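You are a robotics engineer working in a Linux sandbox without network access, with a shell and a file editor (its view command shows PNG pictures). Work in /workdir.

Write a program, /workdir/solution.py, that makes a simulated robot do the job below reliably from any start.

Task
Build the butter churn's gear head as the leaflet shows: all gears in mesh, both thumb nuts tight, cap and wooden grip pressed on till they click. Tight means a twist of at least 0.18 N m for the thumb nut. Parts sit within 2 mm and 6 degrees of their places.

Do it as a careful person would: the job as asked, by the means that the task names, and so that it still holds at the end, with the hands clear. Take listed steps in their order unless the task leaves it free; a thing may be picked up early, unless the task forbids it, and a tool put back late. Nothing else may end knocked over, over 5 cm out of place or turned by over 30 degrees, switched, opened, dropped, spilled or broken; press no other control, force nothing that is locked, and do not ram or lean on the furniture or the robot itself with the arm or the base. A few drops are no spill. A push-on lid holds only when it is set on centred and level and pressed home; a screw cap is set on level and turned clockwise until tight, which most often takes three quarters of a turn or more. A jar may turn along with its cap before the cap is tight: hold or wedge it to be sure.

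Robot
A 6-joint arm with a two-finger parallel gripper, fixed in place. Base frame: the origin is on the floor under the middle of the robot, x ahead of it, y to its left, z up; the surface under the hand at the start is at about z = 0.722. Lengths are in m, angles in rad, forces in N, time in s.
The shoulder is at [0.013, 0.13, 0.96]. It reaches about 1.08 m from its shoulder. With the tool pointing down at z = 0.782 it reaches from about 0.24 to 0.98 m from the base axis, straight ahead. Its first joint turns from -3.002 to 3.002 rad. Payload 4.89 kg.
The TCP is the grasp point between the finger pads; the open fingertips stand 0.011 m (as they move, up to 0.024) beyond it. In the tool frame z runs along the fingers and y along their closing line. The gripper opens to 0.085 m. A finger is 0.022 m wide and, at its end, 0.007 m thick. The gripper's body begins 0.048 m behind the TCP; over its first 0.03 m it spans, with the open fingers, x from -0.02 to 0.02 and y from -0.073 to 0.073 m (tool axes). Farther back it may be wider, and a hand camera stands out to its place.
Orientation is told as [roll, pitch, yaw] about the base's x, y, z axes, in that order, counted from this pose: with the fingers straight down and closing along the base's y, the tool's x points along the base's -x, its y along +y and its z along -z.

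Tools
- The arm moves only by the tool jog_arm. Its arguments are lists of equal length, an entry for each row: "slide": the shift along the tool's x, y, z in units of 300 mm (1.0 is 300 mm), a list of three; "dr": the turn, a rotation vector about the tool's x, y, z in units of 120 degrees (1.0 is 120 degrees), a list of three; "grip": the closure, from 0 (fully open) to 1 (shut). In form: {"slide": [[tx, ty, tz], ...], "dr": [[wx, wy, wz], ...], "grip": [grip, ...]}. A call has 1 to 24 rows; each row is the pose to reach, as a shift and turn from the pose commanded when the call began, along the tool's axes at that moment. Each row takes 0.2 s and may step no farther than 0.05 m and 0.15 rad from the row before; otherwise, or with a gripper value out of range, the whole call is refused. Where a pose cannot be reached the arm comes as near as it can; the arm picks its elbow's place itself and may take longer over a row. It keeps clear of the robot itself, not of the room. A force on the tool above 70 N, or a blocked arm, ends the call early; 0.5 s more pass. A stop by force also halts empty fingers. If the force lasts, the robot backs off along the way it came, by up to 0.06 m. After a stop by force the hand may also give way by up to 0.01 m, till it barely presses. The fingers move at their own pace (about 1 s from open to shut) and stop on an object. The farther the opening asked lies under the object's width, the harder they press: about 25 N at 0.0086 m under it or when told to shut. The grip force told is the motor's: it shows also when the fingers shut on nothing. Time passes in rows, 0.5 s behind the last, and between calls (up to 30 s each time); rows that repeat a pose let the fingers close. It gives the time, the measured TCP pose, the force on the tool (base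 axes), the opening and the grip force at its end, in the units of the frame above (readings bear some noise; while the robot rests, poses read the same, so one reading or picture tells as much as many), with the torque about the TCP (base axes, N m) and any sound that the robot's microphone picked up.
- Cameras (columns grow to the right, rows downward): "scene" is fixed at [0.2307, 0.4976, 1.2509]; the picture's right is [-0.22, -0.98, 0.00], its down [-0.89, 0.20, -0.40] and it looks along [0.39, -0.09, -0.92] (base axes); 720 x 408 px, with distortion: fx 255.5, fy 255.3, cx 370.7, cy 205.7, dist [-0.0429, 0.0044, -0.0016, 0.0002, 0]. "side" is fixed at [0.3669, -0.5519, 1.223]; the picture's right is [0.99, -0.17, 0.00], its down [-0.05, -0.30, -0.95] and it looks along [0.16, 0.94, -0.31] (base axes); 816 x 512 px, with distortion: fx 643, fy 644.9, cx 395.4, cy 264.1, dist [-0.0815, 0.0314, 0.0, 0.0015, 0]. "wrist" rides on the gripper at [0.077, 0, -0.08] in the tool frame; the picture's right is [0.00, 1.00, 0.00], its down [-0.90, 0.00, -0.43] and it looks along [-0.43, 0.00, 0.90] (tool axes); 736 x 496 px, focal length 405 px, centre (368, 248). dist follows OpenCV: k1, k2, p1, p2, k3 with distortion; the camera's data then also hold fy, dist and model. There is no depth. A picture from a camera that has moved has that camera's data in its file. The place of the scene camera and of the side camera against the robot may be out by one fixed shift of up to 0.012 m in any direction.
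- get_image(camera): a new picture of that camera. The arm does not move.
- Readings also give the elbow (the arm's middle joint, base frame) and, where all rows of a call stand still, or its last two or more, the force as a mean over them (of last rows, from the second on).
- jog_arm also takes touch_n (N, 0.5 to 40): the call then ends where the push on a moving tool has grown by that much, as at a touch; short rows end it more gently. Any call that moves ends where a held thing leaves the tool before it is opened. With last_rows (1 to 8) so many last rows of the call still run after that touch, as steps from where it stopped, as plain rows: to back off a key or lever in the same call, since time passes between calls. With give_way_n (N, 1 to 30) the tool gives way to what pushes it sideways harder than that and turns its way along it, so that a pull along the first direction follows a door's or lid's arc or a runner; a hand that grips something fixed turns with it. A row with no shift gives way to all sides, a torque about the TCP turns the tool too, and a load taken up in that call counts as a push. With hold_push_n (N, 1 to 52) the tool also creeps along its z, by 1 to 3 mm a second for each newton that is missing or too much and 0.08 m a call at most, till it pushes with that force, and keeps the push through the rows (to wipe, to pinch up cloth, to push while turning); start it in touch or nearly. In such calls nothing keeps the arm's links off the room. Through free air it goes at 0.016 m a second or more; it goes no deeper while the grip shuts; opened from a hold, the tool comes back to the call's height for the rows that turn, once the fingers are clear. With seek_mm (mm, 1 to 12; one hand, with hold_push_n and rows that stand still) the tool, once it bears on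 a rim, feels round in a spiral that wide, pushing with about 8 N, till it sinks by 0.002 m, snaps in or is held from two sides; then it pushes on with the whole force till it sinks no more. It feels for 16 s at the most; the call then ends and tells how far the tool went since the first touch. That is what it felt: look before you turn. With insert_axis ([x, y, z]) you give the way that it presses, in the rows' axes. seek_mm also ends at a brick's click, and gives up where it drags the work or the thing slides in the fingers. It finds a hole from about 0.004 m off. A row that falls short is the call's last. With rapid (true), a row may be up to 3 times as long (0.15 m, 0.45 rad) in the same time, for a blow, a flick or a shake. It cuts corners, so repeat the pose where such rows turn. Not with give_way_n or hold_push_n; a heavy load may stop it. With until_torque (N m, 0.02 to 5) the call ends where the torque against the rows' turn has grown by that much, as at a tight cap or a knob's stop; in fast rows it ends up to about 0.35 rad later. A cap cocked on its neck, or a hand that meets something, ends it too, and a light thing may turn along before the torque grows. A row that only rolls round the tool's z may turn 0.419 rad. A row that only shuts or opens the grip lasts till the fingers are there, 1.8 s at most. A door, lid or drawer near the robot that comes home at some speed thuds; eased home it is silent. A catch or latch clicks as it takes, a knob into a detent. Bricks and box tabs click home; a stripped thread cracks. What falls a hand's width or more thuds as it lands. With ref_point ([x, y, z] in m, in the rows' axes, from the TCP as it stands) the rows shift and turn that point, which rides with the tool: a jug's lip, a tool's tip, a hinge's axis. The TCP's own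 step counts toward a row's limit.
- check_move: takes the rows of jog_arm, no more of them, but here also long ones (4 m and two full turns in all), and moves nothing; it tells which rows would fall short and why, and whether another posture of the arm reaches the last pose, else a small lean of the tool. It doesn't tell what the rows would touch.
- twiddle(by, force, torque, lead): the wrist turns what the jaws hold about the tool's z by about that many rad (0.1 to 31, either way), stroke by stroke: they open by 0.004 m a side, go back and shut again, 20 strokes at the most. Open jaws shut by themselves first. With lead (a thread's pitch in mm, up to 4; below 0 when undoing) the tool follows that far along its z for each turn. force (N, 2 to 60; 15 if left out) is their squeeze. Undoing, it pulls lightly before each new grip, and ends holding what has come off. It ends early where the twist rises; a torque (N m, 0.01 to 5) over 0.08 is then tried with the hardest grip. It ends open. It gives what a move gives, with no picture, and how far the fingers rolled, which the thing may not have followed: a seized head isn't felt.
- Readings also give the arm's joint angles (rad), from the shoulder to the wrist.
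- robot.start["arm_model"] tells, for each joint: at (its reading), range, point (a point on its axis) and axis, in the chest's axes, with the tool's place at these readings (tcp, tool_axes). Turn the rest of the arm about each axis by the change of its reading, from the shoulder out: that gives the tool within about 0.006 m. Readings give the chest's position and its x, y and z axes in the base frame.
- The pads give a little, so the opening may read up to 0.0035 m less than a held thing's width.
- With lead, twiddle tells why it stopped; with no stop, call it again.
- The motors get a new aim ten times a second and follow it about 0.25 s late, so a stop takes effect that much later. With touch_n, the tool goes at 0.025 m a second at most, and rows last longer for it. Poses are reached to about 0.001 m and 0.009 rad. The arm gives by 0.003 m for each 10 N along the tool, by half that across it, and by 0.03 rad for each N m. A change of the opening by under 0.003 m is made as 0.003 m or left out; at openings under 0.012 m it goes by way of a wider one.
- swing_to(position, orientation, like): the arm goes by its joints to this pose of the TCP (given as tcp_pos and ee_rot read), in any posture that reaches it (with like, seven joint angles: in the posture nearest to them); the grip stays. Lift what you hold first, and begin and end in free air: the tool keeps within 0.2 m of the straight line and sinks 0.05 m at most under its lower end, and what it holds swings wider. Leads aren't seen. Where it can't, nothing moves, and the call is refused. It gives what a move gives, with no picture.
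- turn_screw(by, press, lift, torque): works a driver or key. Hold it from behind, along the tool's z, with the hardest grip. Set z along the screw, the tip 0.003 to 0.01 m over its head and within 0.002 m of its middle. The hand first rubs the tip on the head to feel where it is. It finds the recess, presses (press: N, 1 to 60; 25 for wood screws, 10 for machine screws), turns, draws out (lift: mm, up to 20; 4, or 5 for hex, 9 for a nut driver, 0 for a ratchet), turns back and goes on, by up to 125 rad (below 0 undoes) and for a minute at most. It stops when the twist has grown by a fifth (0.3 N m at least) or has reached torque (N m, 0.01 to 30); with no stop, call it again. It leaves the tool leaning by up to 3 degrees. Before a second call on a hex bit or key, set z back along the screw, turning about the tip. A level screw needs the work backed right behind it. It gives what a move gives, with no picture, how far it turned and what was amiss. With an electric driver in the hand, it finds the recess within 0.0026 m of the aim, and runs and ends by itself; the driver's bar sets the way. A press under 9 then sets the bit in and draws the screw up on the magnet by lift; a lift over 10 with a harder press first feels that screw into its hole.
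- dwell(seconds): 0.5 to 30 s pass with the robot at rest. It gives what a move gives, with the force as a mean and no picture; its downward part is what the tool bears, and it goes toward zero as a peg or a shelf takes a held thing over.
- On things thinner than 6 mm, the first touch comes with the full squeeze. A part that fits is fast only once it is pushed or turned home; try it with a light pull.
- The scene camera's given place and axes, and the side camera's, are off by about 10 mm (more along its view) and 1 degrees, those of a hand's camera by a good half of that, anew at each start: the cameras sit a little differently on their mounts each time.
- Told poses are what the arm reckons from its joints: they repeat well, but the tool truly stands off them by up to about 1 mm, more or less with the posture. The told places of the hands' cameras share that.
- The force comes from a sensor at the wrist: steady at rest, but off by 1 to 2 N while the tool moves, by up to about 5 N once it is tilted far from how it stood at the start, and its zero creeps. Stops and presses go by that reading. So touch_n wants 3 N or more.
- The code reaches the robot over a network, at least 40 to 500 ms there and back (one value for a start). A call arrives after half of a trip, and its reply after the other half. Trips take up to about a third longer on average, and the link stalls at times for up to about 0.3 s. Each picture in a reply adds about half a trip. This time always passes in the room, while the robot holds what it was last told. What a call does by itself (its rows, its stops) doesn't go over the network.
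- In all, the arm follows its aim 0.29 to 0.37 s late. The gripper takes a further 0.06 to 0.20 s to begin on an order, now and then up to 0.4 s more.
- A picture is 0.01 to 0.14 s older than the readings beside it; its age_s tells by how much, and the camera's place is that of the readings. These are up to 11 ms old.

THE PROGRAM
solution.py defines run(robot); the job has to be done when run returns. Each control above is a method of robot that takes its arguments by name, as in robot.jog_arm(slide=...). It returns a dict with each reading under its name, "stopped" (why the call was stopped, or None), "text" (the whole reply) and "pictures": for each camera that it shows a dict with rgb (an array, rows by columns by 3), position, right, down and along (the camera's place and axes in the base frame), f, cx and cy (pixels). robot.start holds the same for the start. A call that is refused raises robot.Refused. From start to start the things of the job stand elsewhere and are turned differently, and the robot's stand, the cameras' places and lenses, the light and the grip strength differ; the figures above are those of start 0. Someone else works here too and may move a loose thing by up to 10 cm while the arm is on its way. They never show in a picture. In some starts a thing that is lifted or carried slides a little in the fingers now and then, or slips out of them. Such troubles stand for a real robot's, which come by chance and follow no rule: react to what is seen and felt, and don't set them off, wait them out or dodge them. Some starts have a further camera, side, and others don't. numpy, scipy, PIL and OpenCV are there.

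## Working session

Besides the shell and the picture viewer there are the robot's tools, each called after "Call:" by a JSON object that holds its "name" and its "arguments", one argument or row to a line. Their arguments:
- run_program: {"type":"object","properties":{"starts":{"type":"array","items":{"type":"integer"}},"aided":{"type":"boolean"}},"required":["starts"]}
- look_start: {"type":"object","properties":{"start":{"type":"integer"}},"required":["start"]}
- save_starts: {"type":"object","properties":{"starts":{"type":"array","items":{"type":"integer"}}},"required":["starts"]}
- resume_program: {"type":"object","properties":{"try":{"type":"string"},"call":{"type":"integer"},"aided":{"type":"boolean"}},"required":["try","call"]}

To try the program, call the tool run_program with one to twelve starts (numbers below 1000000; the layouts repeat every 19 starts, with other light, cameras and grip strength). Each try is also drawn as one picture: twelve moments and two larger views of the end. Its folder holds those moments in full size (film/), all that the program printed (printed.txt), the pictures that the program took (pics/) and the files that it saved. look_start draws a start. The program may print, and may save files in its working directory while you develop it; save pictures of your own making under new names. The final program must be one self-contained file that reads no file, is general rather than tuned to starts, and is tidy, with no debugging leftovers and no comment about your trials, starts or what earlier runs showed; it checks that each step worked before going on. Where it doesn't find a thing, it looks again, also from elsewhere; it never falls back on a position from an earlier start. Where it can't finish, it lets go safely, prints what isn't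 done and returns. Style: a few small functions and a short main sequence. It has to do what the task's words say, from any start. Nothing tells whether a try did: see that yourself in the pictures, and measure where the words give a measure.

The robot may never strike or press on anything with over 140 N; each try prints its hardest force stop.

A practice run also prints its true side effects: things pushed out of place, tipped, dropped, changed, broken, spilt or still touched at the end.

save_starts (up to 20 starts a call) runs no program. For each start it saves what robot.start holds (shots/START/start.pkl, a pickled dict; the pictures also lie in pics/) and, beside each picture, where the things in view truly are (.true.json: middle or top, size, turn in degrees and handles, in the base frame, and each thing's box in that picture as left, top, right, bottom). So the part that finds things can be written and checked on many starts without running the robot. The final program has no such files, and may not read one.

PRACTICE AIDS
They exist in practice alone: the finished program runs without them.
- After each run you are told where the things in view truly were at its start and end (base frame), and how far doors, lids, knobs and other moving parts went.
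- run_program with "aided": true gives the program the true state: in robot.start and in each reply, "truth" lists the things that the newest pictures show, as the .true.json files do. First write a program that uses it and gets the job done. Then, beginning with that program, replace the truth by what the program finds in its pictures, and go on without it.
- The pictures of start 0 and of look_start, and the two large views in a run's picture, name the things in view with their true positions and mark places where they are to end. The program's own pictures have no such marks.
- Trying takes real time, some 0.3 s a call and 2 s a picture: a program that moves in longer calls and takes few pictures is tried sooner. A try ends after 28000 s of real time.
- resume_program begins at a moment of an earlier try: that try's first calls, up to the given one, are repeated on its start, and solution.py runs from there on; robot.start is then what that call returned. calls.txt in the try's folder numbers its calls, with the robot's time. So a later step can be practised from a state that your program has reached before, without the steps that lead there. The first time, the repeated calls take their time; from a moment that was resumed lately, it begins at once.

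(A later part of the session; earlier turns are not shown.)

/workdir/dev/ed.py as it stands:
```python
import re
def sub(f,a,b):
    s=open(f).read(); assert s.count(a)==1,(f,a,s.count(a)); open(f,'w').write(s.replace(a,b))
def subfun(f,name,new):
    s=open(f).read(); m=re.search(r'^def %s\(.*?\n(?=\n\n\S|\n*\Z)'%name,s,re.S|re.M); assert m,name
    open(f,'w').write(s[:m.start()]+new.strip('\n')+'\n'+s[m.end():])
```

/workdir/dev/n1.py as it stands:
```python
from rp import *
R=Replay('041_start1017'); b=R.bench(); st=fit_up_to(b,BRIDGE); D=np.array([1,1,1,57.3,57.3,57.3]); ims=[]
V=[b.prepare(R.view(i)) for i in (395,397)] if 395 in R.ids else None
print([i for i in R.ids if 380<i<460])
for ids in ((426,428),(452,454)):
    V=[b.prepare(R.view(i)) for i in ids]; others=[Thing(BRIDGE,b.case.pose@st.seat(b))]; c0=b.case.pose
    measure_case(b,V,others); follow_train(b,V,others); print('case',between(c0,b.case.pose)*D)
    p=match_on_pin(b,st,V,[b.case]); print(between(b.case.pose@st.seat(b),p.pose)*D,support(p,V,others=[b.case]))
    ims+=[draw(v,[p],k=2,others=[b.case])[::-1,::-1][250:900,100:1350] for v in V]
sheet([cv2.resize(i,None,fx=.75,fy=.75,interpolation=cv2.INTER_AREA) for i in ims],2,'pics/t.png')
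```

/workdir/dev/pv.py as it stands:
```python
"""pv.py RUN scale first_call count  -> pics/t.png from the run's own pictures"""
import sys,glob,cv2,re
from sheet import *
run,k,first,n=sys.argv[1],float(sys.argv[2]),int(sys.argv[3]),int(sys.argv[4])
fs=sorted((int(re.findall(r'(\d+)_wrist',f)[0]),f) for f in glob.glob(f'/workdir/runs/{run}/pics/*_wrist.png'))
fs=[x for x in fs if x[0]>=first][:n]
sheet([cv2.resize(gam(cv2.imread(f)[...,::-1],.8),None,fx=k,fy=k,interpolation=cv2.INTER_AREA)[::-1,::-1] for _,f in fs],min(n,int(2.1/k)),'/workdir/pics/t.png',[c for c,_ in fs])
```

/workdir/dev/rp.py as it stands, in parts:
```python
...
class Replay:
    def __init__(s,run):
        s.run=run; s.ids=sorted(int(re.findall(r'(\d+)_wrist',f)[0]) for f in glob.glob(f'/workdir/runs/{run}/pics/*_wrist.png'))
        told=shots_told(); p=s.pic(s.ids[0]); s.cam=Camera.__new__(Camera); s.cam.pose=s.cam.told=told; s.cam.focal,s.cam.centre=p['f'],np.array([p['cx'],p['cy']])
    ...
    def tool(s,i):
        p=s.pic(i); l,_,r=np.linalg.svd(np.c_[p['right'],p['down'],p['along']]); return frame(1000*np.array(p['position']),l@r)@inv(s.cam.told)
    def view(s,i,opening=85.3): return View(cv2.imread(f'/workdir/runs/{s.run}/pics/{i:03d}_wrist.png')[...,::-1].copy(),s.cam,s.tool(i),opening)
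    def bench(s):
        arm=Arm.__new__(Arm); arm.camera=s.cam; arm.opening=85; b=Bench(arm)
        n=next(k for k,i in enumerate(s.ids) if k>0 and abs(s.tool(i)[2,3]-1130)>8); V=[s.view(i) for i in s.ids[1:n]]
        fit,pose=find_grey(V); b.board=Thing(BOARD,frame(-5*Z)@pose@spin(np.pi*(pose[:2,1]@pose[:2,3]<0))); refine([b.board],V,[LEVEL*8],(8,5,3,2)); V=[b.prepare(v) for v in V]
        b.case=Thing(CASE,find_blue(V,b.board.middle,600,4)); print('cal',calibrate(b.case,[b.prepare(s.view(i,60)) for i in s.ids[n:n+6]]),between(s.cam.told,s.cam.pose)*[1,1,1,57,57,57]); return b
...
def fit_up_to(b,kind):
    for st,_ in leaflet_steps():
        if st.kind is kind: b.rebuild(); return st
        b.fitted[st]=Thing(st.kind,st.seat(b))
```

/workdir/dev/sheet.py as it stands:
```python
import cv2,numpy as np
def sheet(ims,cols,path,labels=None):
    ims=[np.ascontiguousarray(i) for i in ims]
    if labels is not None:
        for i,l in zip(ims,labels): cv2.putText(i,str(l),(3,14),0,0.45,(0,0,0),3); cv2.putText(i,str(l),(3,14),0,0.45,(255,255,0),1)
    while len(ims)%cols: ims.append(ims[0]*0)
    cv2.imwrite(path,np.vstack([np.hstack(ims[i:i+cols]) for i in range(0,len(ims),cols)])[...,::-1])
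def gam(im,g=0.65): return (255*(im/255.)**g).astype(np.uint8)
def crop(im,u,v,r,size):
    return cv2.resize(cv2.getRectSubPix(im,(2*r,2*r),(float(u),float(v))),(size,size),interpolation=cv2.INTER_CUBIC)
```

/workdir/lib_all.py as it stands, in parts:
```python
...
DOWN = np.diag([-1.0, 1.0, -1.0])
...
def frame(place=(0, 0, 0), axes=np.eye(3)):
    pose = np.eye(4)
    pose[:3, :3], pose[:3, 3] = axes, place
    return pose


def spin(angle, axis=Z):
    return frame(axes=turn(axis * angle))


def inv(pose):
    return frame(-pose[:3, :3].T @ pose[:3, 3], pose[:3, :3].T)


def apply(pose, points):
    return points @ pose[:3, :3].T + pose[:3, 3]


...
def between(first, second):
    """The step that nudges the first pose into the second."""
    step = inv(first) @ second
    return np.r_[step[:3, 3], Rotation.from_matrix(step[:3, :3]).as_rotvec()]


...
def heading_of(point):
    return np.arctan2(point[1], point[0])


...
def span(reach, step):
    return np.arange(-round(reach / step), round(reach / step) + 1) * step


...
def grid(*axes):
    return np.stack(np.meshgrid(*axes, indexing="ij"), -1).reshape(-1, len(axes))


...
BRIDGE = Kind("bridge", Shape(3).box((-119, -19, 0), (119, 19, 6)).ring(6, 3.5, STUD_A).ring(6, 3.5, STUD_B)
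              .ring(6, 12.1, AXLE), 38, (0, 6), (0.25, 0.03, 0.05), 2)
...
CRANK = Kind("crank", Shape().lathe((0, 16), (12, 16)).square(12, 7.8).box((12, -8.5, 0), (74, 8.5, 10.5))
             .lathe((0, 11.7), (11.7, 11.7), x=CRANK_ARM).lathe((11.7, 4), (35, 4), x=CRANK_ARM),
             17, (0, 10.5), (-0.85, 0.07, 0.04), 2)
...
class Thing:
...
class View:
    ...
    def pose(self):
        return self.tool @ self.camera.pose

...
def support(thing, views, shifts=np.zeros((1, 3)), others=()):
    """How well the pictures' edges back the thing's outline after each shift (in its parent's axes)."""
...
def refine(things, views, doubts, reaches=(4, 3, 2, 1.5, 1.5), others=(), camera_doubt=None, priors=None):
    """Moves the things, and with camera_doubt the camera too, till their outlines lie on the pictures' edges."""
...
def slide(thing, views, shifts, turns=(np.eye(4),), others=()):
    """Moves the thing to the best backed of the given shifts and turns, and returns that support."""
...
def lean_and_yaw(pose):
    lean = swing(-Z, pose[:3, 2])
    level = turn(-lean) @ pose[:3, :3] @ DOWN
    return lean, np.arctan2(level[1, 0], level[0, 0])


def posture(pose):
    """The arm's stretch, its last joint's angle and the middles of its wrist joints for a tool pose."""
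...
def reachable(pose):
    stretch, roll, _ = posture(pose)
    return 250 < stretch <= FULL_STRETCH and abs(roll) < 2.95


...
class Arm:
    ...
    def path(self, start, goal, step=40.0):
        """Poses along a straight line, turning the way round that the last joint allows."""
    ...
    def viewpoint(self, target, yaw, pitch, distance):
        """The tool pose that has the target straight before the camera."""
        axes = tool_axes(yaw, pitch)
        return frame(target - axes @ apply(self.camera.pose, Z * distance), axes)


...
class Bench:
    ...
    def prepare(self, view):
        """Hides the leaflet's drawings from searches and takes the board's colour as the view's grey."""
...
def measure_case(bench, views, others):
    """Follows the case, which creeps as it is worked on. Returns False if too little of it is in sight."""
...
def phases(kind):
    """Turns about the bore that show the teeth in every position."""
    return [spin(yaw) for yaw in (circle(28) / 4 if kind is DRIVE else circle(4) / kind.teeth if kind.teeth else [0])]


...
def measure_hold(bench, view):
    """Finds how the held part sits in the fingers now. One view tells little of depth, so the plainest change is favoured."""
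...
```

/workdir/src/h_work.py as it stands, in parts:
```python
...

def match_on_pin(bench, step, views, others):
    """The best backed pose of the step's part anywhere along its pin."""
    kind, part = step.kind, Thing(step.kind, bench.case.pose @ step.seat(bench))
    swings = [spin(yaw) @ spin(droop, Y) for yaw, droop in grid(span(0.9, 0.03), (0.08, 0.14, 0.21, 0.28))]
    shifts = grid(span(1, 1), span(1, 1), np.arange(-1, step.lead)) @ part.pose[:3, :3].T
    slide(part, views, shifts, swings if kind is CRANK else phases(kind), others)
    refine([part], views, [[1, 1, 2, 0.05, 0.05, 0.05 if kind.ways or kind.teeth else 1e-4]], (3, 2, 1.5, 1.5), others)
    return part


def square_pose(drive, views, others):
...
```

```bash
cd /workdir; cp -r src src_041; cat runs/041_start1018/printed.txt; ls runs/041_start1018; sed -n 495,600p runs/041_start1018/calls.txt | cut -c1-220
```

```text
Trying again: the arm stopped on its way (stopped in row 7: the held thing left the tool; the commanded pose is now the measured one).
Trying again: the fingers missed the double gear.
Trying again: the crank does not find its pin.
Trying again: the arm stopped on its way (out of reach).
Trying again: the arm stopped on its way (out of reach).
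The gear head is built.
calls.txt
film
film.png
pics
printed.txt
solution.py
495 1418.2 s jog_arm
496 1419.5 s jog_arm
497 1419.7 s get_image
498 1424.0 s jog_arm
499 1424.3 s get_image
500 1431.1 s jog_arm
501 1432.9 s jog_arm
502 1433.1 s get_image
503 1434.9 s jog_arm
504 1436.1 s jog_arm
505 1438.6 s jog_arm
506 1440.2 s jog_arm
507 1442.2 s jog_arm
508 1445.8 s jog_arm
509 1447.0 s jog_arm
510 1447.2 s get_image
511 1451.2 s jog_arm
512 1451.4 s get_image
513 1454.8 s jog_arm
514 1458.0 s jog_arm
515 1459.6 s jog_arm
516 1461.1 s jog_arm
517 1462.5 s jog_arm
518 1464.0 s jog_arm
519 1465.5 s jog_arm
520 1467.0 s jog_arm
521 1468.5 s jog_arm
522 1469.9 s jog_arm
523 1471.9 s jog_arm
524 1473.3 s jog_arm
525 1474.7 s jog_arm
526 1475.0 s get_image
527 1477.3 s jog_arm
528 1480.2 s jog_arm
529 1481.4 s jog_arm
530 1482.6 s jog_arm
531 1483.8 s jog_arm
532 1487.1 s jog_arm
533 1487.3 s get_image
534 1491.7 s jog_arm
535 1491.9 s get_image
536 1506.7 s jog_arm
537 1512.0 s jog_arm
538 1513.6 s jog_arm
539 1515.7 s jog_arm
540 1517.7 s jog_arm
541 1521.5 s jog_arm
542 1521.7 s get_image
543 1526.5 s jog_arm
544 1526.7 s get_image
545 1540.3 s jog_arm
546 1542.9 s jog_arm
547 1543.1 s get_image
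548 1547.5 s jog_arm
549 1547.7 s get_image
550 1554.5 s jog_arm
551 1556.3 s jog_arm
552 1556.5 s get_image
553 1558.3 s jog_arm
554 1559.5 s jog_arm
555 1561.7 s jog_arm
556 1563.5 s jog_arm
557 1565.6 s jog_arm
558 1568.6 s jog_arm
559 1568.8 s get_image
560 1572.8 s jog_arm
561 1573.0 s get_image
562 1575.1 s jog_arm
563 1579.8 s jog_arm
564 1580.0 s get_image
565 1581.9 s jog_arm
566 1583.7 s jog_arm
567 1585.5 s jog_arm
568 1587.1 s jog_arm
569 1589.1 s jog_arm
570 1591.2 s jog_arm
571 1594.8 s jog_arm
572 1595.0 s get_image
573 1599.8 s jog_arm
574 1600.0 s get_image
575 1610.5 s jog_arm
576 1613.0 s jog_arm
577 1613.2 s get_image
578 1617.5 s jog_arm
579 1617.8 s get_image
580 1623.5 s jog_arm
581 1625.3 s jog_arm
582 1625.5 s get_image
583 1627.1 s jog_arm
584 1628.3 s jog_arm
585 1630.5 s jog_arm
586 1632.4 s jog_arm
587 1634.4 s jog_arm
588 1639.9 s jog_arm
589 1640.1 s get_image
590 1642.6 s jog_arm
591 1642.8 s get_image
592 1644.7 s jog_arm
593 1649.3 s jog_arm
594 1650.8 s jog_arm
595 1652.8 s jog_arm
596 1654.8 s jog_arm
597 1658.2 s jog_arm
598 1658.4 s get_image
599 1663.2 s jog_arm
600 1663.4 s get_image
```

```bash
cd /workdir && ./py dev/pv.py 041_start1018 0.66 560 9
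```

```text
(no output)
```

View /workdir/pics/t.png

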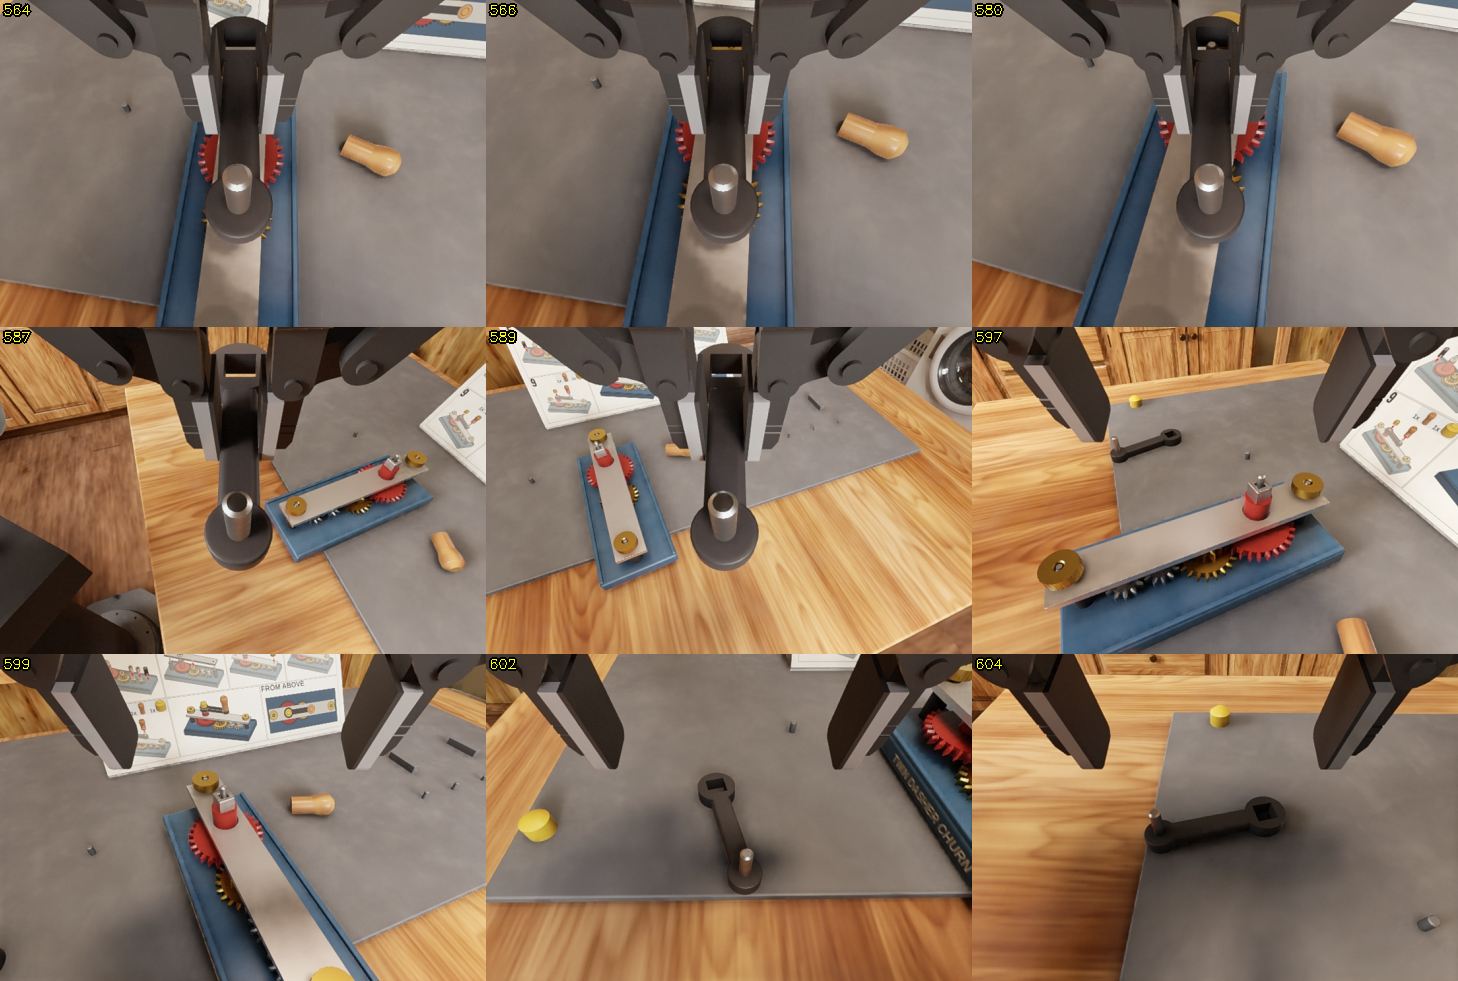

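```bash
cd /workdir && ./py dev/pv.py 041_start1018 0.66 605 9; cat > dev/n4.py <<'E'
from rp import *
R=Replay('041_start1018'); b=R.bench(); st=fit_up_to(b,CRANK); D=np.array([1,1,1,57.3,57.3,57.3])
print('case',b.case.pose[:3,3],np.degrees(heading_of(b.case.pose[:3,0])))
for i in R.ids:
    if 540<i<680:
        t=R.tool(i); l,y=lean_and_yaw(t); s,r,_=posture(t); print(i,t[:3,3],'lean',np.degrees(l),'yaw %.1f'%np.degrees(y),'stretch %.0f roll %.2f'%(s,r),'heading %.0f'%np.degrees(heading_of(t[:3,3])),'in case',apply(inv(b.case.pose),t[:3,3]))
E
./py dev/n4.py
```

```text
cal 0.5457468210485996 [-3.58  2.06  5.7  -0.67  0.62  0.18]
case [452.61 394.48 731.22] -130.7502459770507
541 [403.35 266.57 885.52] lean [18.6   7.83 -0.  ] yaw 113.7 stretch 341 roll -1.86 heading 33 in case [125.32  44.88 157.72]
544 [481.3  358.02 917.17] lean [18.33  8.37 -0.  ] yaw 115.9 stretch 460 roll -1.73 heading 37 in case [  4.43  44.   186.47]
546 [413.3  382.56 916.7 ] lean [  8.15 -18.57   0.  ] yaw 24.3 stretch 363 roll 0.16 heading 43 in case [ 30.23 -23.53 186.07]
550 [308.74 671.94 850.02] lean [ 8.57 -8.37  0.  ] yaw 47.6 stretch 570 roll 0.21 heading 65 in case [-119.1  -291.05  113.6 ]
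552 [360.34 675.01 849.96] lean [ 7.57  8.57 -0.  ] yaw 139.2 stretch 626 roll -1.52 heading 62 in case [-155.09 -253.96  112.97]
555 [335.26 697.84 816.82] lean [ 0.18 -0.26  0.  ] yaw 44.9 stretch 645 roll 0.23 heading 64 in case [-155.22 -287.58   79.55]
564 [462.05 399.04 899.6 ] lean [ 1.44 -1.27  0.  ] yaw 53.4 stretch 477 roll -0.39 heading 41 in case [-13.65   2.8  168.13]
566 [462.84 399.76 863.65] lean [ 0.81 -1.54  0.  ] yaw 53.4 stretch 467 roll -0.39 heading 41 in case [-13.86   3.22 132.16]
580 [466.62 397.98 846.49] lean [ 1.35 -1.31  0.  ] yaw 59.6 stretch 462 roll -0.51 heading 40 in case [-14.55   7.38 115.01]
587 [ 367.27  177.3  1035.92] lean [10.74  4.7  -0.  ] yaw 115.5 stretch 393 roll -2.03 heading 26 in case [212.86  74.58 310.51]
589 [ 375.29  171.54 1035.73] lean [  4.89 -10.94   0.  ] yaw 23.9 stretch 344 roll -0.35 heading 25 in case [211.99  84.41 310.38]
597 [480.4  356.83 921.56] lean [18.56  8.4  -0.  ] yaw 115.8 stretch 460 roll -1.73 heading 37 in case [  5.81  44.07 190.89]
599 [412.61 381.18 921.39] lean [  8.46 -18.56   0.  ] yaw 24.2 stretch 363 roll 0.16 heading 43 in case [ 31.62 -23.19 190.8 ]
602 [260.32 503.25 847.72] lean [ 8.29 -8.56  0.  ] yaw 44.6 stretch 395 roll 0.18 heading 63 in case [  40.31 -217.63  115.73]
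604 [311.48 503.57 847.68] lean [ 8.05  8.31 -0.  ] yaw 136.2 stretch 452 roll -1.60 heading 58 in case [   6.69 -179.07  115.19]
607 [287.63 528.98 818.16] lean [ 0.4  -0.29  0.  ] yaw 60.1 stretch 469 roll -0.12 heading 61 in case [   3.72 -213.49   85.31]
614 [461.84 400.11 902.03] lean [ 1.13 -1.1   0.  ] yaw 53.3 stretch 480 roll -0.39 heading 41 in case [-14.38   1.92 170.53]
616 [462.49 401.13 866.65] lean [ 0.5  -1.35  0.  ] yaw 53.3 stretch 470 roll -0.38 heading 41 in case [-14.73   2.03 135.14]
619 [463.67 401.75 835.18] lean [ 0.97 -1.59  0.  ] yaw 52.8 stretch 460 roll -0.38 heading 41 in case [-15.22   2.78 103.65]
627 [481.59 357.64 917.67] lean [18.44  8.54 -0.  ] yaw 115.8 stretch 461 roll -1.73 heading 37 in case [  4.52  44.48 186.98]
629 [414.1  382.07 916.97] lean [  8.21 -18.59   0.  ] yaw 23.9 stretch 363 roll 0.16 heading 43 in case [ 30.07 -22.61 186.34]
633 [560.38 359.72 843.62] lean [  3.   -11.34   0.  ] yaw 14.5 stretch 468 roll 0.16 heading 33 in case [-46.7  103.41 112.15]
635 [605.39 334.21 844.07] lean [11.35  3.05 -0.  ] yaw 106.3 stretch 527 roll -1.60 heading 29 in case [-56.76 154.16 112.78]
638 [621.84 308.32 804.25] lean [38.04 15.8  -0.  ] yaw 112.9 stretch 537 roll -2.03 heading 26 in case [-46.94 183.84  73.42]
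645 [439.69 362.71 933.49] lean [-23.32  31.94   0.  ] yaw 39.1 stretch 629 roll -0.13 heading 40 in case [ 27.64   9.28 203.07]
647 [441.22 365.99 897.09] lean [-23.04  32.15   0.  ] yaw 38.7 stretch 620 roll -0.12 heading 40 in case [ 25.03   8.6  166.59]
654 [388.58 344.44 929.65] lean [  7.69 -18.8    0.  ] yaw 22.9 stretch 327 roll 0.14 heading 42 in case [ 74.92 -17.48 200.14]
656 [455.2  318.89 929.97] lean [18.65  7.94 -0.  ] yaw 114.3 stretch 425 roll -1.77 heading 35 in case [ 50.79  49.66 200.44]
668 [455.66 320.05 929.12] lean [18.73  8.11 -0.  ] yaw 114.7 stretch 426 roll -1.77 heading 35 in case [ 49.63  49.26 199.55]
670 [388.27 345.84 929.58] lean [  8.06 -18.91   0.  ] yaw 23.0 stretch 326 roll 0.14 heading 42 in case [ 74.07 -18.63 200.04]
673 [456.75 392.91 885.75] lean [ 6.66 -5.98  0.  ] yaw 53.4 stretch 432 roll -0.41 heading 41 in case [ -5.22   2.9  154.47]
```

View /workdir/pics/t.png

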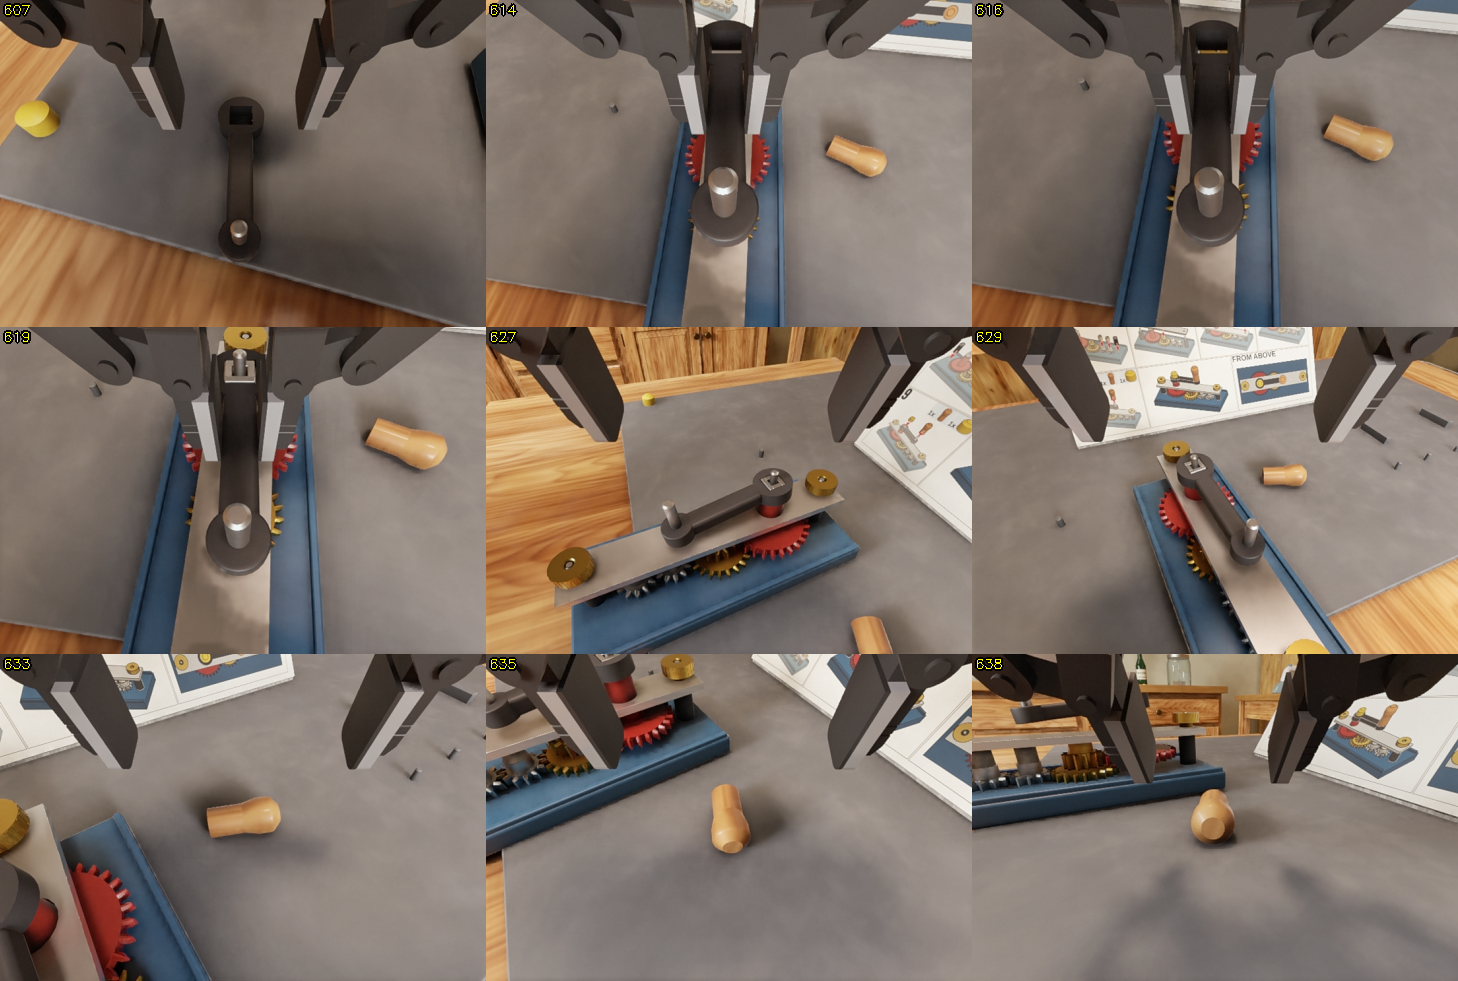

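```bash
cd /workdir && cat > dev/n5.py <<'E'
from rp import *
R=Replay('041_start1018'); b=R.bench(); st=fit_up_to(b,CRANK); D=np.array([1,1,1,57.3,57.3,57.3])
b.arm.opening=17
for det in (0,.5,-.5):
  for way in (1,-1):
    h=heading_of(b.case.middle)+det
    t=b.arm.viewpoint(b.case.middle,h+.8*way,-.2,400)@frame(170*way*Y); s,r,j=posture(t)
    print(det,way,t[:3,3],'r %.0f'%np.hypot(*t[:2,3]),'stretch %.0f roll %.2f'%(s,r),reachable(t),j.round().tolist())
# crank hold and case, first and second attempt
for ids in ((564,566,580),(614,616,619)):
    held=None
    for i in ids:
        v=b.prepare(R.view(i,16.5))
        if held is None:
            seat=b.case.pose@st.seat(b); 
            held=Thing(CRANK,inv(v.tool)@seat@frame(Z*(st.lead+45))@spin(np.radians(4)),True)
            slide(held,[v],grid(span(5,.5),span(2,.5),span(5,.5)),[spin(a) for a in span(.06,.02)])
            refine([held],[v],[[2,2,2,.03,.03,.03]])
        b.held=held; b.arm.opening=16.5; measure_hold(b,v); c0=b.case.pose; ok=measure_case(b,[v],[held])
        print(i,'hold',between(np.eye(4),frame(axes=DOWN)@held.pose)*D,'s %.2f'%support(held,[v])[0],'case',ok,between(c0,b.case.pose)*D,'crank in seat',between(b.case.pose@st.seat(b),v.tool@held.pose)*D)
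E
./py dev/n5.py; cat runs/041_start1017/printed.txt; ls runs/041_start1017/pics | grep png | sed 's/_wrist.png//' | awk '$1>380 && $1<460' | tr '\n' ' '; echo; grep -n get_image runs/041_start1017/calls.txt | awk '{print $1}' | sed 's/.*://' | awk '$1>340 && $1<430' | tr '\n' ' '
```

```text
cal 0.5457468210485996 [-3.58  2.06  5.7  -0.67  0.62  0.18]
0 1 [ 275.57  245.22 1038.03] r 369 stretch 347 roll -1.24 True [[273.0, 197.0, 1275.0], [177.0, 171.0, 1269.0], [212.0, 42.0, 1269.0]]
0 -1 [ 280.73  235.33 1038.03] r 366 stretch 341 roll 0.55 True [[233.0, 239.0, 1275.0], [145.0, 194.0, 1258.0], [207.0, 75.0, 1258.0]]
0.5 1 [ 368.18  178.7  1038.03] r 409 stretch 397 roll -2.02 True [[389.0, 135.0, 1275.0], [290.0, 135.0, 1284.0], [290.0, 1.0, 1284.0]]
0.5 -1 [ 377.45  172.49 1038.03] r 415 stretch 350 roll -0.34 True [[334.0, 153.0, 1275.0], [236.0, 146.0, 1256.0], [245.0, 13.0, 1256.0]]
-0.5 1 [ 226.19  348.01 1038.03] r 415 stretch 364 roll -0.28 True [[201.0, 307.0, 1275.0], [128.0, 242.0, 1256.0], [218.0, 142.0, 1256.0]]
-0.5 -1 [ 225.97  336.86 1038.03] r 406 stretch 407 roll 1.46 True [[186.0, 363.0, 1275.0], [123.0, 286.0, 1273.0], [226.0, 201.0, 1273.0]]
564 hold [ 37.65   0.27 -24.68   0.1   -1.02 179.82] s 0.63 case True [-0.05  0.07 -0.    0.01  0.   -0.09] crank in seat [ 1.53 -0.08 66.78 -0.14  0.44  4.01]
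566 hold [ 37.64   0.26 -24.62   0.07  -1.11 179.79] s 0.61 case True [-0.19  0.43 -0.11 -0.03  0.01 -0.05] crank in seat [ 1.63  0.07 30.75  0.44  0.13  4.03]
580 hold [ 37.62   0.19 -24.56   0.03  -1.04 179.75] s 0.63 case False [0. 0. 0. 0. 0. 0.] crank in seat [ 1.39  0.   13.81 -0.01  0.35 10.27]
614 hold [ 36.56   0.28 -25.93   0.94  -0.99 179.82] s 0.61 case True [-0.09 -0.56  0.04  0.02 -0.   -0.02] crank in seat [ 2.29 -0.82 67.76 -0.03 -0.45  4.07]
616 hold [ 36.54   0.31 -25.88   0.94  -1.04 179.83] s 0.61 case True [-0.48  0.47 -0.03 -0.    0.01  0.02] crank in seat [ 2.57 -0.91 32.2   0.53 -0.8   4.05]
619 hold [ 35.98   0.08 -26.19   1.18  -0.83 179.68] s 0.46 case True [ 0.89  0.24 -0.98  0.15 -0.21  0.22] crank in seat [ 1.77  0.55  1.91  0.41 -0.21  3.17]
Trying again: the fingers missed the pinion.
Trying again: the bridge is nowhere to be seen.
Trying again: the bridge is nowhere to be seen.
Trying again: the bridge is nowhere to be seen.
Trying again: the bridge is nowhere to be seen.
Trying again: the bridge is nowhere to be seen.
Stopped: the bridge is nowhere to be seen. Not done: bridge, thumb nut, thumb nut, crank, wooden grip, axle cap.
387 389 396 398 401 403 406 414 416 418 426 428 431 439 442 444 452 454 458 
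345 347 354 356 359 361 364 371 373 375 383 385 388 395 398 400 408 410 414 417 420 423 425 428 
```

```bash
cd /workdir && cat dev/x_crank.py | head -70; cat dev/lib.py; cat build; cat py; sed -n 360,425p runs/041_start1017/calls.txt | tr '\n' ';'
```

```text
_locate=locate
def locate(bench,kind):
    if not any(p.kind is kind for p in bench.parts) and STATE.get('fail_fast'): raise SystemExit('lost '+kind.name)
    return _locate(bench,kind)
def run(robot):
    bench,steps=resumed(robot,*RESUME); arm=bench.arm; step=steps[0]
    def again(n):
        STATE['fail_fast']=True
        for k in range(n):
            true_up(bench,step); inspect(bench,step); print('true_up',brief(bench,step))
            if remedy(bench,step,False): install(bench,step); print('mended',brief(bench,step))
        STATE['fail_fast']=False
    try:
        install(bench,step); print('first',brief(bench,step))
        again(NUM)
        for k in range(3):
            fit(bench,step); inspect(bench,step); print('refit',brief(bench,step))
        install(bench,step); install(bench,steps[1]); print('grip',brief(bench,steps[1]),brief(bench,step)); install(bench,step); print('crank',brief(bench,step))
        again(NUM)
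        install(bench,steps[3]); print('cap',brief(bench,steps[3])); install(bench,step);  print('crank',brief(bench,step))
        again(2)
    except SystemExit as e: print(e)
    finally: save_shots()
"""all src + hooks as a module"""
import glob,os
_src=''.join(open(f).read() for f in sorted(glob.glob('/workdir/src/[a-z]_*.py'))).replace('    likely = score >','    if DEBUG is not None: DEBUG.append((kind.name,fits,spot[:3,3],score,part,has_colour(part,views)))\n    likely = score >')+'\nDEBUG=None\n'+open('/workdir/dev/hooks.py').read()
open('/workdir/lib_all.py','w').write(_src); exec(compile(_src,'/workdir/lib_all.py','exec'))
from sheet import *
def draw(view,things,im=None,k=1,col=(0,255,0),others=()):
    im=cv2.resize(gam(view.rgb,.8),None,fx=k,fy=k,interpolation=cv2.INTER_CUBIC) if im is None else im
    for t in things:
        for p in view.edges(t,others)[1]:
            u,v=np.round((p+.5)*k-.5).astype(int); im[v,u]=col
    return im
import pickle
def shots(run):
    return pickle.load(open(glob.glob(f'/workdir/runs/{run}/shots.pkl')[0],'rb'))
def mkcam(s,pose=None):
    cam=Camera.__new__(Camera); cam.pose,cam.told,cam.focal,cam.centre=s['cam'] if pose is None else pose,s['told'],404.6,np.array([368,248.]); return cam
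def mk(s,cam=None): return View(cv2.imdecode(s['rgb'],1),cam or mkcam(s),s['tool'],s['opening'])
class FakeArm: opening=85; 
def bench_of(run):
    S=shots(run); b,c,cam=pickle.load(open(glob.glob(f'/workdir/runs/{run}/state.pkl')[0],'rb'))[:3]
    arm=Arm.__new__(Arm); arm.camera=mkcam(S[0],cam); arm.opening=85; bench=Bench(arm); bench.board,bench.case=Thing(BOARD,b),Thing(CASE,c)
    def view(s):
        return bench.prepare(mk(s,arm.camera))
    return bench,S,view
def small(im,k=.5): return cv2.resize(im,None,fx=k,fy=k,interpolation=cv2.INTER_AREA)[::-1,::-1]
def shade(v,im): im=im.copy(); im[v.ignored>0]=(im[v.ignored>0]*.6+np.array([0,0,70])).astype(np.uint8); return im
def bench_at(run,call):
    S=shots(run); st=pickle.load(open(f'/workdir/runs/{run}/state_{call}.pkl','rb'))
    arm=Arm.__new__(Arm); arm.camera=mkcam(S[-1],st['cam']); arm.opening=85; arm.aim=arm.pose=st['aim']; bench=Bench(arm); bench.board,bench.case=Thing(BOARD,st['board']),Thing(CASE,st['case'])
    bench.parts=[Thing(KINDS[n],p) for n,p in st['parts']]; bench.fitted={Step(KINDS[n],0,0):Thing(KINDS[n],p) for k,(n,p) in enumerate(st["fitted"])}; bench.rebuild(); bench.grey=st['grey']
    return bench,S,lambda i:bench.prepare(mk(S[i-1],arm.camera))
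#!/bin/bash
cd /workdir; cat src/[a-z]_*.py "$@" > solution.py
#!/bin/bash
export PYTHONPATH=/workdir/dev:$PYTHONPATH OMP_NUM_THREADS=1 OPENBLAS_NUM_THREADS=1
cd /workdir && exec python "$@"
360 768.5 s jog_arm;361 768.6 s get_image;362 772.2 s jog_arm;363 774.0 s jog_arm;364 774.1 s get_image;365 775.3 s jog_arm;366 776.4 s jog_arm;367 778.7 s jog_arm;368 780.3 s jog_arm;369 782.2 s jog_arm;370 785.3 s jog_arm;371 785.4 s get_image;372 787.4 s jog_arm;373 787.5 s get_image;374 789.9 s jog_arm;375 790.0 s get_image;376 791.4 s jog_arm;377 796.9 s jog_arm;378 800.0 s jog_arm;379 801.3 s jog_arm;380 803.2 s jog_arm;381 804.9 s jog_arm;382 807.1 s jog_arm;383 807.2 s get_image;384 811.8 s jog_arm;385 811.9 s get_image;386 817.4 s jog_arm;387 819.1 s jog_arm;388 819.2 s get_image;389 820.5 s jog_arm;390 821.6 s jog_arm;391 823.7 s jog_arm;392 825.4 s jog_arm;393 827.3 s jog_arm;394 828.9 s jog_arm;395 829.0 s get_image;396 830.9 s jog_arm;397 832.1 s jog_arm;398 832.2 s get_image;399 834.6 s jog_arm;400 834.7 s get_image;401 836.1 s jog_arm;402 841.6 s jog_arm;403 843.2 s jog_arm;404 844.5 s jog_arm;405 846.4 s jog_arm;406 848.1 s jog_arm;407 850.3 s jog_arm;408 850.4 s get_image;409 855.0 s jog_arm;410 855.1 s get_image;411 857.7 s jog_arm;412 861.8 s jog_arm;413 862.9 s jog_arm;414 863.0 s get_image;415 865.3 s jog_arm;416 866.4 s jog_arm;417 866.5 s get_image;418 868.7 s jog_arm;419 869.9 s jog_arm;420 870.0 s get_image;421 872.2 s jog_arm;422 873.3 s jog_arm;423 873.4 s get_image;424 875.6 s jog_arm;425 875.8 s get_image;
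```

```bash
cd /workdir && cat > /tmp/e1.py <<'E'
import sys; sys.path.insert(0,'dev')
from ed import *
f='src/h_work.py'
subfun(f,'match_on_pin','''
def match_on_pin(bench, step, views, others):
    """The best backed pose of the step's part anywhere along its pin; a long part may hang askew there."""
    kind, part = step.kind, Thing(step.kind, bench.case.pose @ step.seat(bench))
    askew = {CRANK: grid(span(0.9, 0.03), (0.08, 0.14, 0.21, 0.28)), BRIDGE: grid(span(0.03, 0.015), span(0.21, 0.015))}
    turns = [spin(yaw) @ spin(droop, Y) for yaw, droop in askew[kind]] if kind in askew else phases(kind)
    slide(part, views, grid(span(1, 1), span(1, 1), np.arange(-1, step.lead)) @ part.pose[:3, :3].T, turns, others)
    refine([part], views, [[1, 1, 2, 0.05, 0.05, 0.05 if kind.ways or kind.teeth else 1e-4]], (3, 2, 1.5, 1.5), others)
    return part
''')
E
python /tmp/e1.py; time ./py dev/n1.py
```

```text
cal 0.5871667127746815 [ 4.65 -2.87  2.16 -0.11 -0.1   0.25]
[387, 389, 396, 398, 401, 403, 406, 414, 416, 418, 426, 428, 431, 439, 442, 444, 452, 454, 458]
case [ 0.26 -0.07 -0.37  0.02  0.02  0.07]
[ 0.52  0.99  2.47 -0.47 -1.41  0.06] [0.63]
case [0.11 0.1  0.1  0.05 0.01 0.05]
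[ 0.96  0.53 14.54 -0.13  7.79 -0.24] [0.7]
real	0m19.336s
user	0m19.293s
sys	0m0.484s
```

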